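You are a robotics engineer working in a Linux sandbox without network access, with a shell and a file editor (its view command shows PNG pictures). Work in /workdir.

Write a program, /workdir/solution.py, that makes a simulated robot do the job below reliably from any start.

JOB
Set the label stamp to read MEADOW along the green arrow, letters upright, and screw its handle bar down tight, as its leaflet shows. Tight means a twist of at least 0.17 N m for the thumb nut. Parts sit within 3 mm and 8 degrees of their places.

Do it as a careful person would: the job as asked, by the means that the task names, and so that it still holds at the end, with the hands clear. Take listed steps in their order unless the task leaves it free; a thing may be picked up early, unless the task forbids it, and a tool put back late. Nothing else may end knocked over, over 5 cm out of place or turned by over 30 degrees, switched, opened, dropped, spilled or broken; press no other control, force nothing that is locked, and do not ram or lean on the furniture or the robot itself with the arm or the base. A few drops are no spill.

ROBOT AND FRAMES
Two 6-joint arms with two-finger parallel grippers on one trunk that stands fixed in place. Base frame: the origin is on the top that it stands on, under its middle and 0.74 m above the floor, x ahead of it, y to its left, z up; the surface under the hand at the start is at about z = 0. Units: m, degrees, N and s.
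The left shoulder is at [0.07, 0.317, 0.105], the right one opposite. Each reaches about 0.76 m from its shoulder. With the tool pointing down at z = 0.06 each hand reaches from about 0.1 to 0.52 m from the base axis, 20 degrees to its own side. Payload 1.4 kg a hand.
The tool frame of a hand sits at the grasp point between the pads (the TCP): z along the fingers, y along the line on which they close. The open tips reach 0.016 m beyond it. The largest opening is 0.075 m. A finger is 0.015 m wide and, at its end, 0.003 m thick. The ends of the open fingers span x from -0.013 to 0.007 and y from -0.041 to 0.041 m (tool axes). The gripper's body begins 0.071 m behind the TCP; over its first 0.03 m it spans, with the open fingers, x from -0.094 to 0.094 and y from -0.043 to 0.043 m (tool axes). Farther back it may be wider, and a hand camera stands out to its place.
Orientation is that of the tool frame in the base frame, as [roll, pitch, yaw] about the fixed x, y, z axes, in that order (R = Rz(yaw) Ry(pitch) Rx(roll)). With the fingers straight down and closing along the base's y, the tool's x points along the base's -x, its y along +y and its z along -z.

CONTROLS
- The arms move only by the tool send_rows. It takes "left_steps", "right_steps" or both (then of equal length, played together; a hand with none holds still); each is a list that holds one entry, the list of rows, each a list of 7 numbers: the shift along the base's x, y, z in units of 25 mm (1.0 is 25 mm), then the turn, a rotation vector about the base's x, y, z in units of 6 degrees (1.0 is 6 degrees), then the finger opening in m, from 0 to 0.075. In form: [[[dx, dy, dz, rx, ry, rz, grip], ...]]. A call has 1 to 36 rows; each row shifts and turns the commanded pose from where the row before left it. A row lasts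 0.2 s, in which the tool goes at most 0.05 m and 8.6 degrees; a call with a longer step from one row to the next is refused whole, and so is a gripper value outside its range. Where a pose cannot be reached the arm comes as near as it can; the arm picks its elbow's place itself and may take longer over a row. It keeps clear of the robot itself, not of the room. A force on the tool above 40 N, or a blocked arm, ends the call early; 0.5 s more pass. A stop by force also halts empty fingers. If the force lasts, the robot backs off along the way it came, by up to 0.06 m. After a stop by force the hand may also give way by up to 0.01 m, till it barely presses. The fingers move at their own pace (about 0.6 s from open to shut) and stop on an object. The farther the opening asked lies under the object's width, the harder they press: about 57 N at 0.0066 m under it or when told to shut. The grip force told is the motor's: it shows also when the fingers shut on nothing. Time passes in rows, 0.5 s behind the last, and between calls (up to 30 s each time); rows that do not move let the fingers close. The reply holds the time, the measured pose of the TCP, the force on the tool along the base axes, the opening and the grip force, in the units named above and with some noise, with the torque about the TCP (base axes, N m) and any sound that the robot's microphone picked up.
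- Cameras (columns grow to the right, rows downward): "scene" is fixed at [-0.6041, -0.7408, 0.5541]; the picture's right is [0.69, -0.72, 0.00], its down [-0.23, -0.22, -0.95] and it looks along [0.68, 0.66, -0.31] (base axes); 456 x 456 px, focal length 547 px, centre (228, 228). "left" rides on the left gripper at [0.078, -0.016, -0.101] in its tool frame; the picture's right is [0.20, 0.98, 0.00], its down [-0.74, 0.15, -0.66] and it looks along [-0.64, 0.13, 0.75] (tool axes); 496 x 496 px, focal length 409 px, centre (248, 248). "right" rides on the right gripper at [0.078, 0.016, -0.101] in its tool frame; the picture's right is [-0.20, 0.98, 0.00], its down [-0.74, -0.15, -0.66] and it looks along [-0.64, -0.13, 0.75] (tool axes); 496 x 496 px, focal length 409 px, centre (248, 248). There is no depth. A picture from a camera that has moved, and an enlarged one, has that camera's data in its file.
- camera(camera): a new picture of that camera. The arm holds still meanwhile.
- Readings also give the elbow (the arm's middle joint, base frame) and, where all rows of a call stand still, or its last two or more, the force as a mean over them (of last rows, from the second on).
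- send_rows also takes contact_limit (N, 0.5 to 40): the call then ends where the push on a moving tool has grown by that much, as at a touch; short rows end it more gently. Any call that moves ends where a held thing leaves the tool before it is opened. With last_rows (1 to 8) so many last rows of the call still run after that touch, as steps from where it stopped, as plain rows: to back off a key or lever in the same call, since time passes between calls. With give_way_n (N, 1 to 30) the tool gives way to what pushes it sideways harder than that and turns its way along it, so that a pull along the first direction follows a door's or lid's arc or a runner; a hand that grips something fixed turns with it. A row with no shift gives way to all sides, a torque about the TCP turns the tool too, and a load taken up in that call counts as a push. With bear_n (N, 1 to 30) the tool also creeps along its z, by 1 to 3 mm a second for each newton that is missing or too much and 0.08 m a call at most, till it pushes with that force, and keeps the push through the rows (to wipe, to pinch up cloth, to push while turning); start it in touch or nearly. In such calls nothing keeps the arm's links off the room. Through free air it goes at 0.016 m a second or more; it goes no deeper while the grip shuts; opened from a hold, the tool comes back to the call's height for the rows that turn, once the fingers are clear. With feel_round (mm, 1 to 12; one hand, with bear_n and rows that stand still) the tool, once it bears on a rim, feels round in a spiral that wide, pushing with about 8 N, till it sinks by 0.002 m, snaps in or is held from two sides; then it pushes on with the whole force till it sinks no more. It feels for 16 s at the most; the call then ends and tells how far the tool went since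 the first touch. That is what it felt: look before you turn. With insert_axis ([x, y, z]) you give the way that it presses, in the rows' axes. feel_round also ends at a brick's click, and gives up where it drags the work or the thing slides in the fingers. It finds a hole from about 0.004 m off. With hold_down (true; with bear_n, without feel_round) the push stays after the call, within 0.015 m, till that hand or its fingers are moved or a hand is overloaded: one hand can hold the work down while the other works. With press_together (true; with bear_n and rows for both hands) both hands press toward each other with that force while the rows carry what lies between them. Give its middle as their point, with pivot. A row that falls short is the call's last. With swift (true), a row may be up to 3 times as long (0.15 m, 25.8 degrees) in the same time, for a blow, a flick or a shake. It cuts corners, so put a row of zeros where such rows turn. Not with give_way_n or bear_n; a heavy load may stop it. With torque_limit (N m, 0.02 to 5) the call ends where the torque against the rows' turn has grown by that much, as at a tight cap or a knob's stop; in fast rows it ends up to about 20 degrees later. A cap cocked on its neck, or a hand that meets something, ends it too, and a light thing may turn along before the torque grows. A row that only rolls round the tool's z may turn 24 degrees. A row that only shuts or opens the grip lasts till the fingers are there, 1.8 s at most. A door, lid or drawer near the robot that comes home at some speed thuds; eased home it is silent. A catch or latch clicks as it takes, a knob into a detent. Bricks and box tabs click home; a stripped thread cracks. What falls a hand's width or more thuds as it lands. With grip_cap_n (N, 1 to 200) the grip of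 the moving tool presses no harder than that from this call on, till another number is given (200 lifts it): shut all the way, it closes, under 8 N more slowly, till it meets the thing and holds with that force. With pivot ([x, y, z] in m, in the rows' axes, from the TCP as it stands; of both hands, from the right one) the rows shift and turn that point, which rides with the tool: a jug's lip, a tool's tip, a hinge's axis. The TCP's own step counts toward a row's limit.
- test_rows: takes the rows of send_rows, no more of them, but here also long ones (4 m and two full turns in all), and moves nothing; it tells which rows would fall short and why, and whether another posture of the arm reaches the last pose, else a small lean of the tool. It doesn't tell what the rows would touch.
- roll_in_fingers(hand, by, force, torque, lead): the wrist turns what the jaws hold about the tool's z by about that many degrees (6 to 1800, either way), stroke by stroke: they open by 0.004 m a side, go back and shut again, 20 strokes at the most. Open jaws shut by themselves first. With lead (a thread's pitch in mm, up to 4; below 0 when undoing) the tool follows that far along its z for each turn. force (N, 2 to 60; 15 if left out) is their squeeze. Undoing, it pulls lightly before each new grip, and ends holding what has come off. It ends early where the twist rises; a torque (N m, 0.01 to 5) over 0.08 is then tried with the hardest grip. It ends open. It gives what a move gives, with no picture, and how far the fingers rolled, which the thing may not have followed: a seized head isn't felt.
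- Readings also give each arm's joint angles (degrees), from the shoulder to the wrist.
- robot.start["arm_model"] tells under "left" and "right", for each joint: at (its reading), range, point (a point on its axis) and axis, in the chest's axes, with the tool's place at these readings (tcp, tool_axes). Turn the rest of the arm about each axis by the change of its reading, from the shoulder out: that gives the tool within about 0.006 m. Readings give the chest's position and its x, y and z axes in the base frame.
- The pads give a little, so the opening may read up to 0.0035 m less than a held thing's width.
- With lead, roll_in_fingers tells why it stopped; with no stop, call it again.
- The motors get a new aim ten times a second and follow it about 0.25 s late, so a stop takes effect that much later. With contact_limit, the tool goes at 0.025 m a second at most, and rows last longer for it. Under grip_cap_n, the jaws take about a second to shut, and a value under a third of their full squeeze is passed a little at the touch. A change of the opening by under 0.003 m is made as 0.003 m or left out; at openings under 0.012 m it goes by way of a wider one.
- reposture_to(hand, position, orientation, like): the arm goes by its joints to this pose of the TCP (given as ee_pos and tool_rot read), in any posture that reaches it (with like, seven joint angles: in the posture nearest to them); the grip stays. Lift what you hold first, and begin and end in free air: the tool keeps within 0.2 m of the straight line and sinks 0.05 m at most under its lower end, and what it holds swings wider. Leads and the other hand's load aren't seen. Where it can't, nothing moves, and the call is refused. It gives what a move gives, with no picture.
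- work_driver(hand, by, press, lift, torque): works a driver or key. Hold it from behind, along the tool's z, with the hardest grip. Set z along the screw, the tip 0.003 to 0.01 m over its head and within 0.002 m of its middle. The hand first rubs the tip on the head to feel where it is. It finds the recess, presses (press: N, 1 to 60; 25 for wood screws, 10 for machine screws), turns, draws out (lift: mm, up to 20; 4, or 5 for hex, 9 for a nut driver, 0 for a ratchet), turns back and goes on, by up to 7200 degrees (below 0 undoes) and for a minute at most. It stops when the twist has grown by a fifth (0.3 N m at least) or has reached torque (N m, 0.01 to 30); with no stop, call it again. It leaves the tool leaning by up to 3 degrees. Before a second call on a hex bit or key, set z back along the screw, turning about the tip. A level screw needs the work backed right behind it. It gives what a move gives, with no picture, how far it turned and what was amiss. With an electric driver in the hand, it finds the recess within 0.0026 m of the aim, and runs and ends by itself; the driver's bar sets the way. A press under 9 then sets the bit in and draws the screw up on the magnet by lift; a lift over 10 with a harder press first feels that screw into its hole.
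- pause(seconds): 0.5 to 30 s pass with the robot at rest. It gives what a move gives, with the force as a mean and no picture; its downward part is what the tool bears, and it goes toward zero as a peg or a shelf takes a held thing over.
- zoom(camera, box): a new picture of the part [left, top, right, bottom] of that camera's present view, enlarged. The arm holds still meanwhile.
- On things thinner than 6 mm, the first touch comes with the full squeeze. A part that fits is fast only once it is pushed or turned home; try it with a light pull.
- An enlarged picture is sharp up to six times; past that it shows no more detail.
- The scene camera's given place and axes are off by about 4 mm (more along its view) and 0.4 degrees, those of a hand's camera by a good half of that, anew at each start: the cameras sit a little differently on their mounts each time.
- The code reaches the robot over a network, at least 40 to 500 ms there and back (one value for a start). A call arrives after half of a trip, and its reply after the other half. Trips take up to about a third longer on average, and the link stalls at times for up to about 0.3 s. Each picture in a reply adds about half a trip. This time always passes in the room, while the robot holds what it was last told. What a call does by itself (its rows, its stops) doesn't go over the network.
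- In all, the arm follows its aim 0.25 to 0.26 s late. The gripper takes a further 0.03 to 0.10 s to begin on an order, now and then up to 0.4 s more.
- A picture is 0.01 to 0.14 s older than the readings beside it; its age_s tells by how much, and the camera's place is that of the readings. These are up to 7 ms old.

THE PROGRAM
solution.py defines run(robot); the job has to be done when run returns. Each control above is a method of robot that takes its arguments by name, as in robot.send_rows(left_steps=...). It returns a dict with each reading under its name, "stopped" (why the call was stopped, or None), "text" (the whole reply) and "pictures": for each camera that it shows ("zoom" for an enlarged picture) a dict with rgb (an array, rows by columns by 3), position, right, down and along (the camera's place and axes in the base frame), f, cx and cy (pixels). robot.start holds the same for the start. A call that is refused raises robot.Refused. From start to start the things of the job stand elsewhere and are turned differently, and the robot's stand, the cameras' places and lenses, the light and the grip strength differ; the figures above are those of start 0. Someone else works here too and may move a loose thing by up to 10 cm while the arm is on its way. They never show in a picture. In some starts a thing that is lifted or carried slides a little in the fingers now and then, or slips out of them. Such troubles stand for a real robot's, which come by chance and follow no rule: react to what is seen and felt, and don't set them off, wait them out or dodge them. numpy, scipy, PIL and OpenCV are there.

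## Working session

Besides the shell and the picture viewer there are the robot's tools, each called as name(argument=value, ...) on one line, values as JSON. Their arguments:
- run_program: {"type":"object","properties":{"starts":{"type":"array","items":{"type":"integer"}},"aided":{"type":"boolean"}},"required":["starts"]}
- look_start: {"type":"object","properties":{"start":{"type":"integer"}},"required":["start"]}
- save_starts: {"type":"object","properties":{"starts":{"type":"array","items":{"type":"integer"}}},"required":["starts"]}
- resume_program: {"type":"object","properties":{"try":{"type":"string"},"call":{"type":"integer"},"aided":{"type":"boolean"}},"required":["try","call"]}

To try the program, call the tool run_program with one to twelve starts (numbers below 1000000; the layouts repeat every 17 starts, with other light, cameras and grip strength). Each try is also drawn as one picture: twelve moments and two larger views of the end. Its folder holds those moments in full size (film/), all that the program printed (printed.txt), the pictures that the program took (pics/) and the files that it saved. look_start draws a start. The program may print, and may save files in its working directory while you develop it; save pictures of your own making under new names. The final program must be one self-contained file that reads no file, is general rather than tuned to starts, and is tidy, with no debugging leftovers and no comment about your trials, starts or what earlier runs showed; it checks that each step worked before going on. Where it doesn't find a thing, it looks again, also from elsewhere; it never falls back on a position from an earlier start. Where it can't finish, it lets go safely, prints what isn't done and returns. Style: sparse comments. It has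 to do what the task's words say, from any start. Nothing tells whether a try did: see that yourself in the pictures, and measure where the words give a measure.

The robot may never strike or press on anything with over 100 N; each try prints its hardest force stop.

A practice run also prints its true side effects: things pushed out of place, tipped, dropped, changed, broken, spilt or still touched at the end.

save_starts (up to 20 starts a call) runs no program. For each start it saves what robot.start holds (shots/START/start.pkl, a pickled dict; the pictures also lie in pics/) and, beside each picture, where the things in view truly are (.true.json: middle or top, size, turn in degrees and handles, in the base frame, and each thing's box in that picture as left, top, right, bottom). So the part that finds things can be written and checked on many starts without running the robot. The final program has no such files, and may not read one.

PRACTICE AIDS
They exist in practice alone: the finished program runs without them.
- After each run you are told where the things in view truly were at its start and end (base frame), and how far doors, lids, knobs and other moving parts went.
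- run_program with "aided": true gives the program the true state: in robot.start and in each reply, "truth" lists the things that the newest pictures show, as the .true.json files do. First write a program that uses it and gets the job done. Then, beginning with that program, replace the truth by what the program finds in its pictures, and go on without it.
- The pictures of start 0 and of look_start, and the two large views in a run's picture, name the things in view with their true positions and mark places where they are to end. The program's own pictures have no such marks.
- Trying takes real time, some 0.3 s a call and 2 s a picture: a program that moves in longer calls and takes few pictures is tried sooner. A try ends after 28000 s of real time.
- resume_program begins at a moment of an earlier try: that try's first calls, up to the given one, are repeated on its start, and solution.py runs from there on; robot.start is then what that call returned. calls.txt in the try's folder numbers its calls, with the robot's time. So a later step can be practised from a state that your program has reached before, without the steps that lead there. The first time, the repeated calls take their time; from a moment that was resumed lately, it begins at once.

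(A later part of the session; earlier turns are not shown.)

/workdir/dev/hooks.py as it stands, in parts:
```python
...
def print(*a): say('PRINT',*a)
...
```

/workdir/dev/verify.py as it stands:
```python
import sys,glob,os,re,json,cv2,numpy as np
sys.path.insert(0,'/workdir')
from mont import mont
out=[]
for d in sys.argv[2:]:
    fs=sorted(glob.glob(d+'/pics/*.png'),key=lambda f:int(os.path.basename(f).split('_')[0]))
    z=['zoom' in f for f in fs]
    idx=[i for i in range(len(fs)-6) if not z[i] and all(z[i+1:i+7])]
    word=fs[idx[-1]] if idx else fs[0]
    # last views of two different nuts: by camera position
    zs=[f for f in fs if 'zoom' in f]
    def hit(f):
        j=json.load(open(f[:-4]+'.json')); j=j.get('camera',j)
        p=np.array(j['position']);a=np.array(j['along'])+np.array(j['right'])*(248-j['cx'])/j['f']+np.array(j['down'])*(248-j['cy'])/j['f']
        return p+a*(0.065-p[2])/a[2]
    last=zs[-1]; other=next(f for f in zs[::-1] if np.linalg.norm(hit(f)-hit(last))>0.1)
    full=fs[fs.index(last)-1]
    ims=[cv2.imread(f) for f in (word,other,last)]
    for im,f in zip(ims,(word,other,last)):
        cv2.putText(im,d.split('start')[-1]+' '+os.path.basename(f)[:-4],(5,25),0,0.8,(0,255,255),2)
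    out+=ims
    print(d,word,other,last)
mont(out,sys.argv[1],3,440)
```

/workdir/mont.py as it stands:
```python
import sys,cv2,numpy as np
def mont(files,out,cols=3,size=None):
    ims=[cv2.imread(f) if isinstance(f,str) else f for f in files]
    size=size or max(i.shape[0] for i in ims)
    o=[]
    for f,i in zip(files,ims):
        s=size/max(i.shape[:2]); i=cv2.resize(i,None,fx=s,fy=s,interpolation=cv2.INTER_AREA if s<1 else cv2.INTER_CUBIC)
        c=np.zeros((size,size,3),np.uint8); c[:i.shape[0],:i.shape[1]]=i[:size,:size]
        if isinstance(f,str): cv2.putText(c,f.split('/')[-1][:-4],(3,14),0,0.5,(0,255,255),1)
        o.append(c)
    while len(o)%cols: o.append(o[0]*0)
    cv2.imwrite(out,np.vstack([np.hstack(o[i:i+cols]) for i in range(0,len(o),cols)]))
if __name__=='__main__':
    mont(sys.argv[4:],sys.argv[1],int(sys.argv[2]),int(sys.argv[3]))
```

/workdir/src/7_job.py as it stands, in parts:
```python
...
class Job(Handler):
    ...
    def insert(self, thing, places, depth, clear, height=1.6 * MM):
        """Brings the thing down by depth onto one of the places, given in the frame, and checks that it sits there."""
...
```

View /tmp/v1.png

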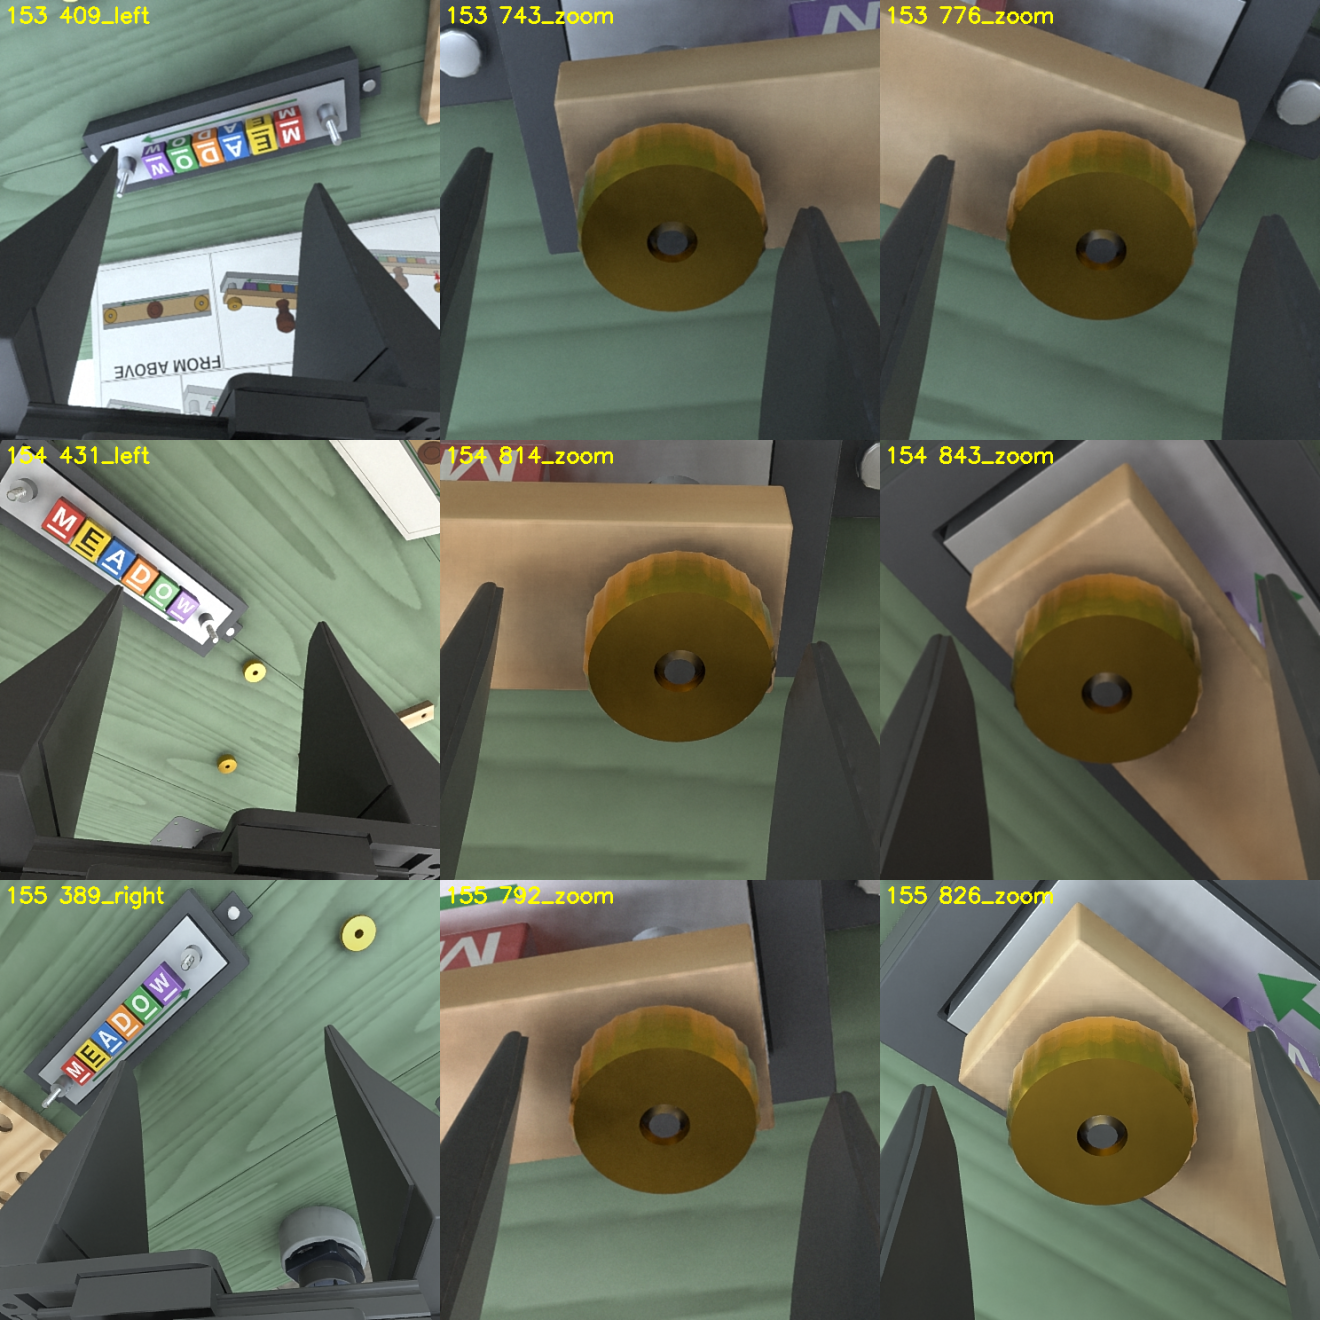

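View /tmp/v2.png

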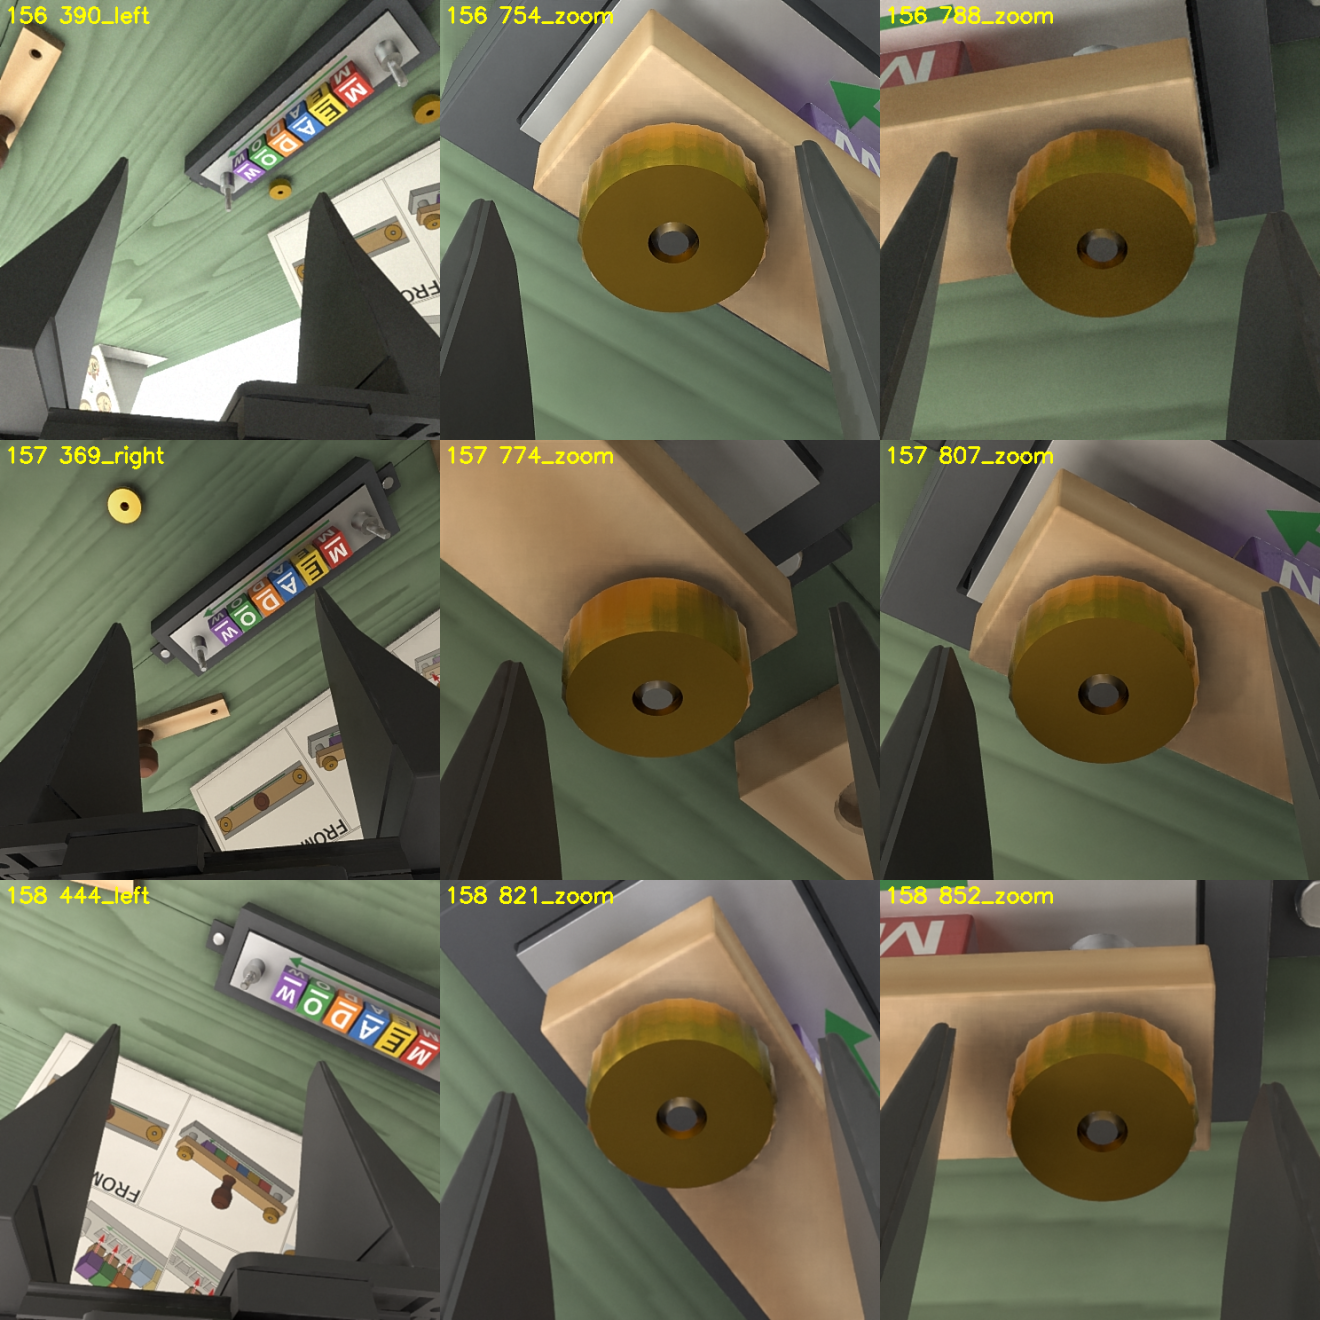

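run_program(starts=[159,160,161,162,163,164], aided=false)

```text
start 159: the program ran to its end; ended at 1528 s after 809 calls; force stops 0; side effects: none; picture: runs/040_start159/film.png
truly, at the start (base frame, m): letter block middle [0.109, -0.066, 0.017], turned -3.0 degrees; letter block middle [0.207, -0.165, 0.017], turned -139.0 degrees; letter block middle [0.435, -0.297, 0.017], turned -108.0 degrees; letter block middle [0.271, -0.098, 0.017], turned -180.0 degrees; letter block middle [0.221, -0.062, 0.017], turned 97.0 degrees; letter block middle [0.464, -0.142, 0.017], turned 165.0 degrees; handle bar middle [0.189, -0.445, 0.032], turned 147.0 degrees; thumb nut middle [0.232, -0.256, 0.007], turned 146.0 degrees; thumb nut middle [0.31, -0.293, 0.007], turned 140.0 degrees; stamp frame middle [0.352, -0.14, 0.044], turned -90.0 degrees; letter holder middle [0.337, 0.105, 0.009], turned -90.0 degrees; stamp leaflet middle [0.629, -0.182, 0.133], turned -90.0 degrees
truly, at the end (base frame, m): letter block middle [0.352, -0.108, 0.028], turned -90.0 degrees; letter block middle [0.352, -0.129, 0.028], turned -90.0 degrees; letter block middle [0.352, -0.152, 0.028], turned -90.0 degrees; letter block middle [0.352, -0.173, 0.028], turned -91.0 degrees; letter block middle [0.352, -0.196, 0.028], turned -90.0 degrees; handle bar middle [0.352, -0.14, 0.077], turned -90.0 degrees; thumb nut middle [0.353, -0.055, 0.064], turned 4.0 degrees; thumb nut middle [0.352, -0.225, 0.064], turned 90.0 degrees; stamp frame middle [0.352, -0.14, 0.044], turned -90.0 degrees; toy lantern middle [0.242, -0.711, 0.049], turned -90.0 degrees; letter holder middle [0.337, 0.105, 0.009], turned -90.0 degrees; toadstool stem middle [0.242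, -0.753, 0.033], turned -90.0 degrees; toadstool cap middle [0.332, -0.74, 0.01], turned -90.0 degrees; toadstool stem middle [0.242, -0.795, 0.033], turned -90.0 degrees; peg holder middle [0.242, -0.795, 0.01], turned -90.0 degrees
Setback: cannot make out the frame
Setback: the letter O is not where it was
Setback: the handle bar is not where it was
Done: the stamp reads MEADOW and both thumb nuts are tight.

start 160: the program ran to its end; ended at 1576 s after 762 calls; force stops 0; side effects: none; picture: runs/040_start160/film.png
truly, at the start (base frame, m): letter block middle [0.535, 0.213, 0.017], turned -43.0 degrees; letter block middle [0.445, -0.011, 0.017], turned 63.0 degrees; letter block middle [0.276, -0.081, 0.017], turned -127.0 degrees; letter block middle [0.366, 0.279, 0.017], turned 11.0 degrees; letter block middle [0.203, 0.071, 0.017], turned 158.0 degrees; letter block middle [0.163, -0.069, 0.017], turned 23.0 degrees; handle bar middle [0.196, -0.2, 0.032], turned -19.0 degrees; thumb nut middle [0.432, -0.184, 0.007], turned -36.0 degrees; thumb nut middle [0.366, -0.358, 0.007], turned -108.0 degrees; letter holder middle [0.337, 0.155, 0.009], turned -90.0 degrees; stamp frame middle [0.352, -0.09, 0.044], turned -90.0 degrees; stamp leaflet middle [0.608, -0.058, 0.133], turned -80.0 degrees
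truly, at the end (base frame, m): letter block middle [0.352, -0.034, 0.028], turned -90.0 degrees; letter block middle [0.353, -0.057, 0.028], turned -90.0 degrees; letter block middle [0.352, -0.079, 0.028], turned -90.0 degrees; letter block middle [0.352, -0.1, 0.028], turned -91.0 degrees; letter block middle [0.352, -0.123, 0.028], turned -90.0 degrees; letter block middle [0.352, -0.144, 0.028], turned -90.0 degrees; handle bar middle [0.352, -0.09, 0.077], turned -90.0 degrees; thumb nut middle [0.352, -0.175, 0.064], turned -59.0 degrees; thumb nut middle [0.353, -0.005, 0.064], turned -96.0 degrees; toy lantern middle [0.242, -0.661, 0.049], turned -90.0 degrees; letter holder middle [0.337, 0.155, 0.009], turned -90.0 degrees; toadstool stem middle [0.242, -0.703, 0.033], turned -90.0 degrees; toadstool cap middle [0.332, -0.69, 0.01], turned -90.0 degrees; peg holder middle [0.242, -0.745, 0.01], turned -90.0 degrees; stamp frame middle [0.352, -0.09, 0.044], turned -90.0 degrees; toadstool cap middle [0.377, -0.75, 0.01], turned -90.0 degrees
Done: the stamp reads MEADOW and both thumb nuts are tight.

start 161: the program ran to its end; ended at 1364 s after 804 calls; force stops 0; side effects: none; picture: runs/040_start161/film.png
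truly, at the start (base frame, m): letter block middle [0.173, -0.029, 0.017], turned -71.0 degrees; letter block middle [0.395, 0.147, 0.017], turned 164.0 degrees; letter block middle [0.397, 0.069, 0.017], turned 77.0 degrees; letter block middle [0.146, 0.286, 0.017], turned -30.0 degrees; letter block middle [0.173, 0.073, 0.017], turned -130.0 degrees; letter block middle [0.205, 0.386, 0.017], turned 82.0 degrees; handle bar middle [0.119, 0.044, 0.032], turned 89.0 degrees; thumb nut middle [0.368, -0.214, 0.007], turned 152.0 degrees; thumb nut middle [0.264, -0.329, 0.007], turned 130.0 degrees; letter holder middle [0.287, 0.255, 0.009], turned -90.0 degrees; stamp leaflet middle [0.562, 0.064, 0.133], turned -88.0 degrees; stamp frame middle [0.302, 0.01, 0.044], turned -90.0 degrees
truly, at the end (base frame, m): letter block middle [0.303, 0.066, 0.028], turned -90.0 degrees; letter block middle [0.302, 0.044, 0.028], turned -91.0 degrees; letter block middle [0.302, 0.022, 0.028], turned -90.0 degrees; letter block middle [0.302, -0.001, 0.028], turned -90.0 degrees; letter block middle [0.302, -0.022, 0.028], turned -90.0 degrees; letter block middle [0.302, -0.045, 0.028], turned -90.0 degrees; handle bar middle [0.302, 0.01, 0.077], turned 89.0 degrees; thumb nut middle [0.302, -0.075, 0.064], turned 139.0 degrees; thumb nut middle [0.303, 0.095, 0.064], turned 122.0 degrees; toy lantern middle [0.192, -0.561, 0.049], turned -90.0 degrees; toadstool stem middle [0.192, -0.603, 0.033], turned -90.0 degrees; letter holder middle [0.287, 0.255, 0.009], turned -90.0 degrees; toadstool stem middle [0.192, -0.645, 0.033], turned -90.0 degrees; toadstool cap middle [0.282, -0.59, 0.01], turned -90.0 degrees; peg holder middle [0.192, -0.645, 0.01], turned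 -90.0 degrees; toadstool cap middle [0.327, -0.65, 0.01], turned -90.0 degrees
Done: the stamp reads MEADOW and both thumb nuts are tight.

start 162: the program ran to its end; ended at 1443 s after 804 calls; force stops 0; side effects: none; picture: runs/040_start162/film.png
truly, at the start (base frame, m): letter block middle [0.39, 0.292, 0.017], turned 2.0 degrees; letter block middle [0.172, 0.006, 0.017], turned 19.0 degrees; letter block middle [0.256, 0.269, 0.017], turned 72.0 degrees; letter block middle [0.232, 0.084, 0.017], turned 14.0 degrees; letter block middle [0.323, 0.303, 0.017], turned 169.0 degrees; letter block middle [0.426, -0.082, 0.017], turned 163.0 degrees; handle bar middle [0.379, -0.48, 0.032], turned 143.0 degrees; thumb nut middle [0.274, 0.014, 0.007], turned 77.0 degrees; thumb nut middle [0.234, -0.255, 0.007], turned 152.0 degrees; letter holder middle [0.337, 0.155, 0.009], turned -90.0 degrees; stamp frame middle [0.352, -0.09, 0.044], turned -90.0 degrees; stamp leaflet middle [0.567, 0.002, 0.133], turned -88.0 degrees; toy lantern middle [0.242, -0.661, 0.049], turned -90.0 degrees; toadstool cap middle [0.332, -0.69, 0.01], turned -90.0 degrees; toadstool stem middle [0.242, -0.703, 0.033], turned -90.0 degrees
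truly, at the end (base frame, m): letter block middle [0.352, -0.123, 0.028], turned -90.0 degrees; letter block middle [0.352, -0.145, 0.028], turned -90.0 degrees; handle bar middle [0.352, -0.09, 0.077], turned 90.0 degrees; thumb nut middle [0.352, -0.175, 0.064], turned -142.0 degrees; toy lantern middle [0.242, -0.661, 0.049], turned -90.0 degrees; letter holder middle [0.337, 0.155, 0.009], turned -90.0 degrees; toadstool stem middle [0.242, -0.703, 0.033], turned -90.0 degrees; toadstool cap middle [0.332, -0.69, 0.01], turned -90.0 degrees; toadstool stem middle [0.242, -0.745, 0.033], turned -90.0 degrees; stamp frame middle [0.352, -0.09, 0.044], turned -90.0 degrees; peg holder middle [0.242, -0.745, 0.01], turned -90.0 degrees; chimney pot middle [0.242, -0.787, 0.027], turned -90.0 degrees
Setback: the thumb nut 2 is not where it was
Done: the stamp reads MEADOW and both thumb nuts are tight.

start 163: the program ran to its end; ended at 1377 s after 743 calls; force stops 0; side effects: none; picture: runs/040_start163/film.png
truly, at the start (base frame, m): letter block middle [0.469, 0.242, 0.017], turned -24.0 degrees; letter block middle [0.281, -0.007, 0.017], turned 39.0 degrees; letter block middle [0.469, -0.09, 0.017], turned -147.0 degrees; letter block middle [0.264, -0.093, 0.017], turned -79.0 degrees; letter block middle [0.162, 0.138, 0.017], turned -73.0 degrees; letter block middle [0.547, 0.24, 0.017], turned -11.0 degrees; handle bar middle [0.394, -0.308, 0.032], turned -15.0 degrees; letter holder middle [0.337, 0.205, 0.009], turned -90.0 degrees; stamp frame middle [0.352, -0.04, 0.044], turned -90.0 degrees; stamp leaflet middle [0.612, -0.011, 0.133], turned -87.0 degrees; toy lantern middle [0.242, -0.611, 0.049], turned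 -90.0 degrees; toadstool stem middle [0.242, -0.653, 0.033], turned -90.0 degrees; toadstool stem middle [0.242, -0.695, 0.033], turned -90.0 degrees; peg holder middle [0.242, -0.695, 0.01], turned -90.0 degrees
truly, at the end (base frame, m): letter block middle [0.352, 0.016, 0.028], turned -91.0 degrees; letter block middle [0.352, -0.006, 0.028], turned -90.0 degrees; letter block middle [0.352, -0.029, 0.028], turned -90.0 degrees; letter block middle [0.352, -0.051, 0.028], turned -90.0 degrees; letter block middle [0.352, -0.073, 0.028], turned -90.0 degrees; letter block middle [0.351, -0.095, 0.028], turned -90.0 degrees; handle bar middle [0.352, -0.04, 0.077], turned -90.0 degrees; thumb nut middle [0.353, 0.045, 0.064], turned -78.0 degrees; thumb nut middle [0.351, -0.125, 0.064], turned 167.0 degrees; toy lantern middle [0.242, -0.611, 0.049], turned -90.0 degrees; toadstool stem middle [0.242, -0.653, 0.033], turned -90.0 degrees; letter holder middle [0.337, 0.205, 0.009], turned -90.0 degrees; toadstool stem middle [0.242, -0.695, 0.033], turned -90.0 degrees; toadstool cap middle [0.332, -0.64, 0.01], turned -90.0 degrees; peg holder middle [0.242, -0.695, 0.01], turned -90.0 degrees; chimney pot middle [0.242, -0.737, 0.027], turned -90.0 degrees
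Done: the stamp reads MEADOW and both thumb nuts are tight.

start 164: the program ran to its end; ended at 1288 s after 717 calls; force stops 0; side effects: none; picture: runs/040_start164/film.png
truly, at the start (base frame, m): letter block middle [0.136, 0.234, 0.017], turned 4.0 degrees; letter block middle [0.492, 0.084, 0.017], turned -109.0 degrees; letter block middle [0.458, 0.25, 0.017], turned 3.0 degrees; letter block middle [0.435, 0.43, 0.017], turned -5.0 degrees; letter block middle [0.254, 0.138, 0.017], turned 23.0 degrees; letter block middle [0.224, -0.008, 0.017], turned 31.0 degrees; handle bar middle [0.223, -0.195, 0.032], turned -19.0 degrees; thumb nut middle [0.452, -0.027, 0.007], turned 178.0 degrees; letter holder middle [0.337, 0.305, 0.009], turned -90.0 degrees; stamp frame middle [0.352, 0.06, 0.044], turned -90.0 degrees; toadstool cap middle [0.377, -0.6, 0.01], turned -90.0 degrees; peg holder middle [0.242, -0.595, 0.01], turned -90.0 degrees; stamp leaflet middle [0.637, 0.014, 0.133], turned -91.0 degrees
truly, at the end (base frame, m): letter block middle [0.353, 0.115, 0.028], turned -91.0 degrees; letter block middle [0.352, 0.093, 0.028], turned -91.0 degrees; letter block middle [0.352, 0.072, 0.028], turned -90.0 degrees; letter block middle [0.352, 0.05, 0.028], turned -90.0 degrees; letter block middle [0.352, 0.005, 0.028], turned -90.0 degrees; handle bar middle [0.352, 0.06, 0.077], turned -90.0 degrees; thumb nut middle [0.353, 0.145, 0.064], turned -55.0 degrees; thumb nut middle [0.352, -0.025, 0.064], turned -61.0 degrees; toy lantern middle [0.242, -0.511, 0.049], turned -90.0 degrees; toadstool stem middle [0.242, -0.553, 0.033], turned -90.0 degrees; toadstool stem middle [0.242, -0.595, 0.033], turned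 -90.0 degrees; letter holder middle [0.337, 0.305, 0.009], turned -90.0 degrees; peg holder middle [0.242, -0.595, 0.01], turned -90.0 degrees; chimney pot middle [0.242, -0.637, 0.027], turned -90.0 degrees; toadstool stem middle [0.242, -0.679, 0.033], turned -90.0 degrees; toadstool cap middle [0.337, -0.665, 0.01], turned -90.0 degrees
Done: the stamp reads MEADOW and both thumb nuts are tight.
```

```bash
cd /workdir; python3 mont.py /tmp/m1.png 10 150 $(ls runs/038_start151/pics/*.png | awk -F/ '{n=$NF+0; if (n>=40 && n<200) print}' | awk 'NR%2==0' | head -80); grep -n pause runs/038_start151/calls.txt | head -4; grep -n pause runs/038_start152/calls.txt | head -5; grep -n pause runs/039_start158/calls.txt | head -3
```

```text
219:219 309.0 s pause
277:277 390.5 s pause
654:654 1051.1 s pause
842:842 1454.9 s pause
210:210 383.2 s pause
602:602 1165.4 s pause
625:625 1200.1 s pause
646:646 1238.1 s pause
858:858 1722.2 s pause
219:219 347.3 s pause
603:603 1019.8 s pause
605:605 1021.9 s pause
```

```bash
cd /workdir && python3 dev/verify.py /tmp/v1.png runs/040_start159 runs/040_start16[01]; python3 dev/verify.py /tmp/v2.png runs/040_start16[234]; grep -n pause runs/040_start159/calls.txt | head -4; sed -n 195,222p runs/038_start151/calls.txt | tr '\n' ';'; cat runs/038_start151/pics/200_*.json
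```

```text
runs/040_start159 runs/040_start159/pics/442_right.png runs/040_start159/pics/828_zoom.png runs/040_start159/pics/857_zoom.png
runs/040_start160 runs/040_start160/pics/395_right.png runs/040_start160/pics/777_zoom.png runs/040_start160/pics/809_zoom.png
runs/040_start161 runs/040_start161/pics/421_left.png runs/040_start161/pics/825_zoom.png runs/040_start161/pics/847_zoom.png
runs/040_start162 runs/040_start162/pics/435_right.png runs/040_start162/pics/825_zoom.png runs/040_start162/pics/852_zoom.png
runs/040_start163 runs/040_start163/pics/367_right.png runs/040_start163/pics/754_zoom.png runs/040_start163/pics/788_zoom.png
runs/040_start164 runs/040_start164/pics/341_left.png runs/040_start164/pics/732_zoom.png runs/040_start164/pics/759_zoom.png
158:158 280.1 s pause
327:327 507.0 s pause
413:413 621.6 s pause
617:617 1086.5 s pause
195 284.5 s send_rows;196 285.9 s send_rows;197 287.3 s send_rows;198 288.8 s send_rows;199 290.2 s send_rows;200 291.5 s send_rows;201 291.6 s camera;202 291.7 s zoom;203 293.4 s send_rows;204 294.7 s send_rows;205 296.1 s send_rows;206 297.7 s send_rows;207 299.1 s send_rows;208 300.5 s send_rows;209 300.6 s camera;210 300.7 s zoom;211 302.3 s send_rows;212 302.4 s camera;213 302.5 s zoom;214 304.2 s send_rows;215 305.5 s send_rows;216 306.9 s send_rows;217 307.0 s camera;218 307.1 s zoom;219 309.0 s pause;220 309.9 s reposture_to;221 310.0 s test_rows;222 314.4 s send_rows;{"position": [0.3333, 0.0354, 0.1667], "right": [0.984, 0.1775, -0.0211], "down": [0.121, -0.5746, 0.8094], "along": [0.1316, -0.799, -0.5868], "f": 409.4, "cx": 248.0, "cy": 248.0, "age_s": 0.081}
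```

View /tmp/v1.png

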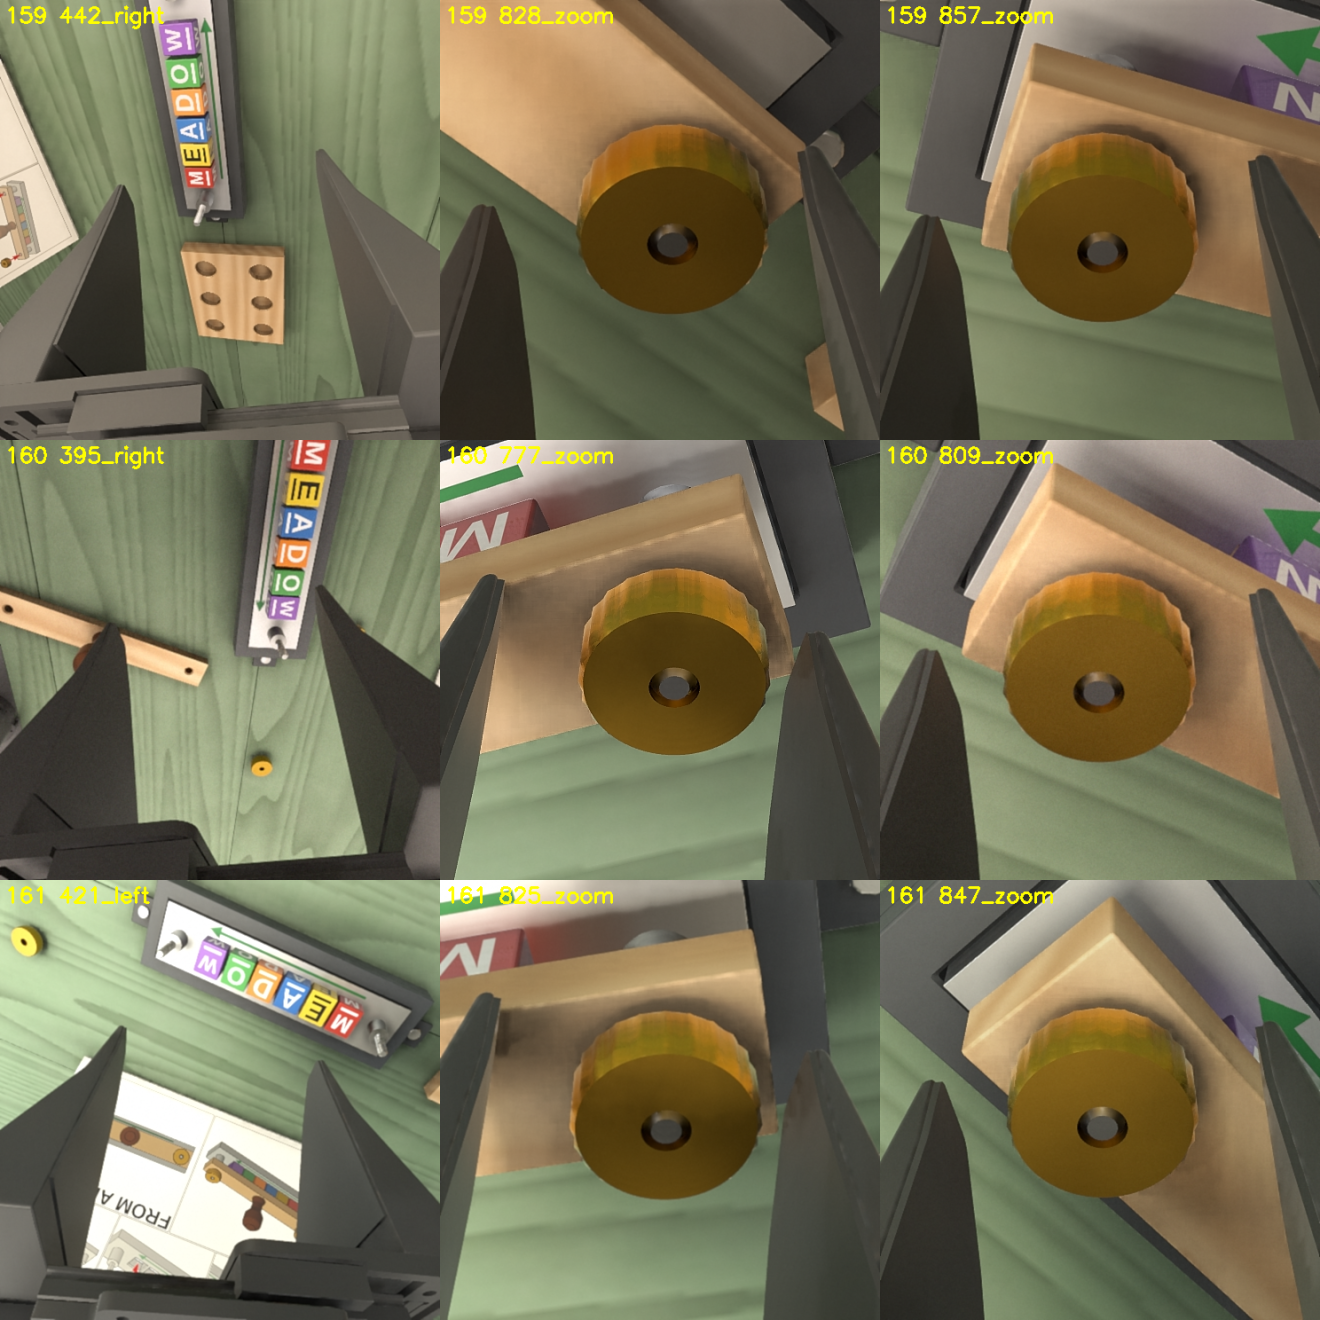

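View /tmp/v2.png

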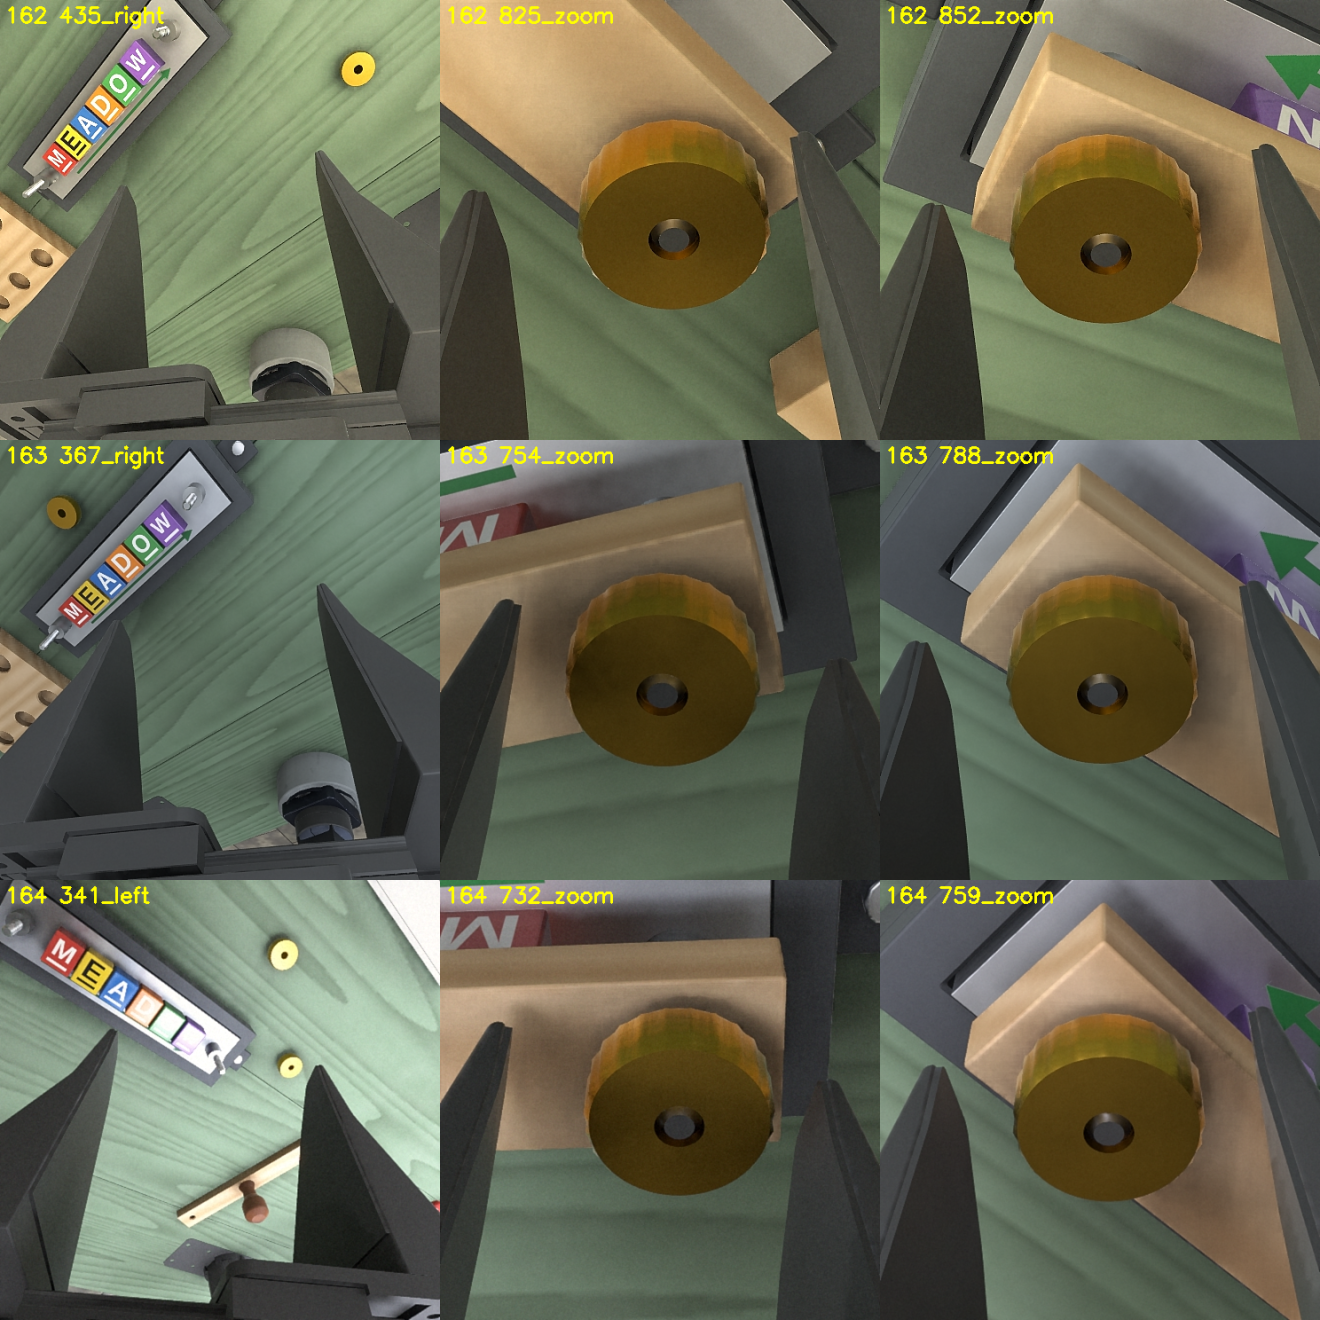

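```bash
cd /workdir && cat > /tmp/pp.py <<'EOF'
import sys,glob,os
sys.path.insert(0,'/workdir')
from mont import mont
def pics(d):
    fs=sorted(glob.glob(d+'/pics/*.png'),key=lambda f:int(os.path.basename(f).split('_')[0]))
    calls=[l.split() for l in open(d+'/calls.txt')]
    pc=[int(c[0]) for c in calls if c[3] in('camera','zoom')]
    fs=fs[len(fs)-len(pc):]
    return list(zip(pc,fs))
def before(d,n,full=True): return [f for c,f in pics(d) if c<n and (not full or 'zoom' not in f)][-1]
def after(d,n,k=0,full=True): return [f for c,f in pics(d) if c>n and (not full or 'zoom' not in f)][k]
a='runs/040_start164'; P=[f for _,f in pics(a)]; i=P.index(a+'/pics/341_left.png')
nxt=[f for f in P[i+1:] if 'zoom' not in f][0]
files=[nxt,before('runs/038_start151',219),before('runs/040_start159',158),
 before('runs/038_start152',602),after('runs/038_start152',602),after('runs/038_start152',625),
 before('runs/038_start152',625),before('runs/039_start158',219),after('runs/039_start158',219)]
print(files)
mont(files,'/tmp/m1.png',3,420)
EOF
python3 /tmp/pp.py; sed -n 596,648p runs/038_start152/calls.txt | tr '\n' ';'
```

```text
['runs/040_start164/pics/358_right.png', 'runs/038_start151/pics/247_left.png', 'runs/040_start159/pics/185_right.png', 'runs/038_start152/pics/643_left.png', 'runs/038_start152/pics/670_right.png', 'runs/038_start152/pics/684_right.png', 'runs/038_start152/pics/675_right.png', 'runs/039_start158/pics/250_left.png', 'runs/039_start158/pics/257_left.png']
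596 1158.4 s send_rows;597 1159.5 s send_rows;598 1160.7 s send_rows;599 1161.8 s send_rows;600 1163.0 s send_rows;601 1164.1 s send_rows;602 1165.4 s pause;603 1166.7 s send_rows;604 1168.1 s send_rows;605 1170.4 s send_rows;606 1171.6 s reposture_to;607 1172.0 s test_rows;608 1176.5 s send_rows;609 1176.8 s test_rows;610 1177.0 s test_rows;611 1177.3 s test_rows;612 1178.2 s reposture_to;613 1178.6 s test_rows;614 1186.0 s send_rows;615 1186.2 s camera;616 1189.1 s send_rows;617 1189.3 s camera;618 1191.5 s send_rows;619 1193.9 s send_rows;620 1194.2 s camera;621 1194.5 s zoom;622 1195.7 s reposture_to;623 1196.0 s test_rows;624 1198.3 s send_rows;625 1200.1 s pause;626 1201.6 s send_rows;627 1202.6 s reposture_to;628 1205.0 s send_rows;629 1205.2 s camera;630 1205.8 s zoom;631 1208.7 s reposture_to;632 1209.0 s test_rows;633 1214.3 s send_rows;634 1214.6 s test_rows;635 1214.9 s test_rows;636 1215.9 s reposture_to;637 1216.2 s test_rows;638 1224.2 s send_rows;639 1226.9 s send_rows;640 1227.2 s camera;641 1230.2 s send_rows;642 1230.5 s camera;643 1232.3 s send_rows;644 1234.2 s send_rows;645 1236.3 s send_rows;646 1238.1 s pause;647 1239.4 s send_rows;648 1240.4 s reposture_to;
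```

View /tmp/m1.png

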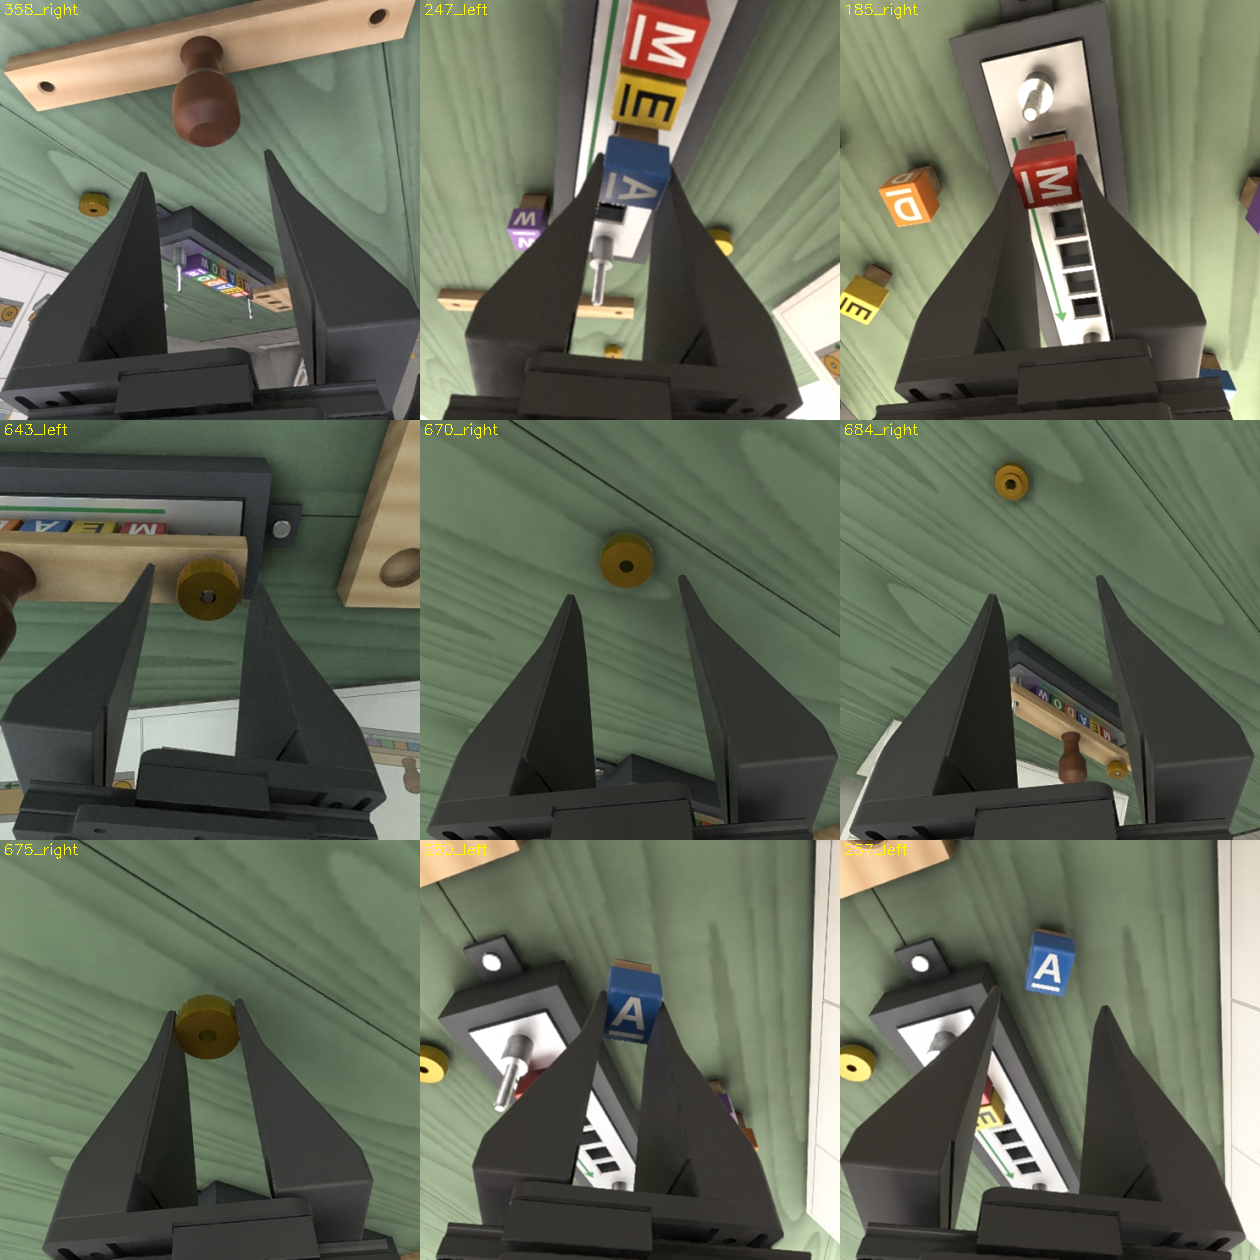

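```bash
cd /workdir && ls runs/040_start164/pics | awk -F_ '$1>=341 && $1<=400' | grep png | tr '\n' ' '; python3 - <<'EOF'
import sys,glob,os
sys.path.insert(0,'/workdir')
from mont import mont
fs=sorted(glob.glob('runs/040_start164/pics/*.png'),key=lambda f:int(os.path.basename(f).split('_')[0]))
i=fs.index('runs/040_start164/pics/341_left.png')
mont(fs[i-2:i]+fs[i+1:i+7],'/tmp/m1.png',4,260)
EOF
```

```text
341_left.png 342_zoom.png 343_zoom.png 344_zoom.png 345_zoom.png 346_zoom.png 347_zoom.png 358_right.png 360_right.png 364_right.png 369_right.png 378_right.png 380_right.png 382_right.png 385_right.png 392_right.png 394_right.png 397_right.png 398_zoom.png 
```

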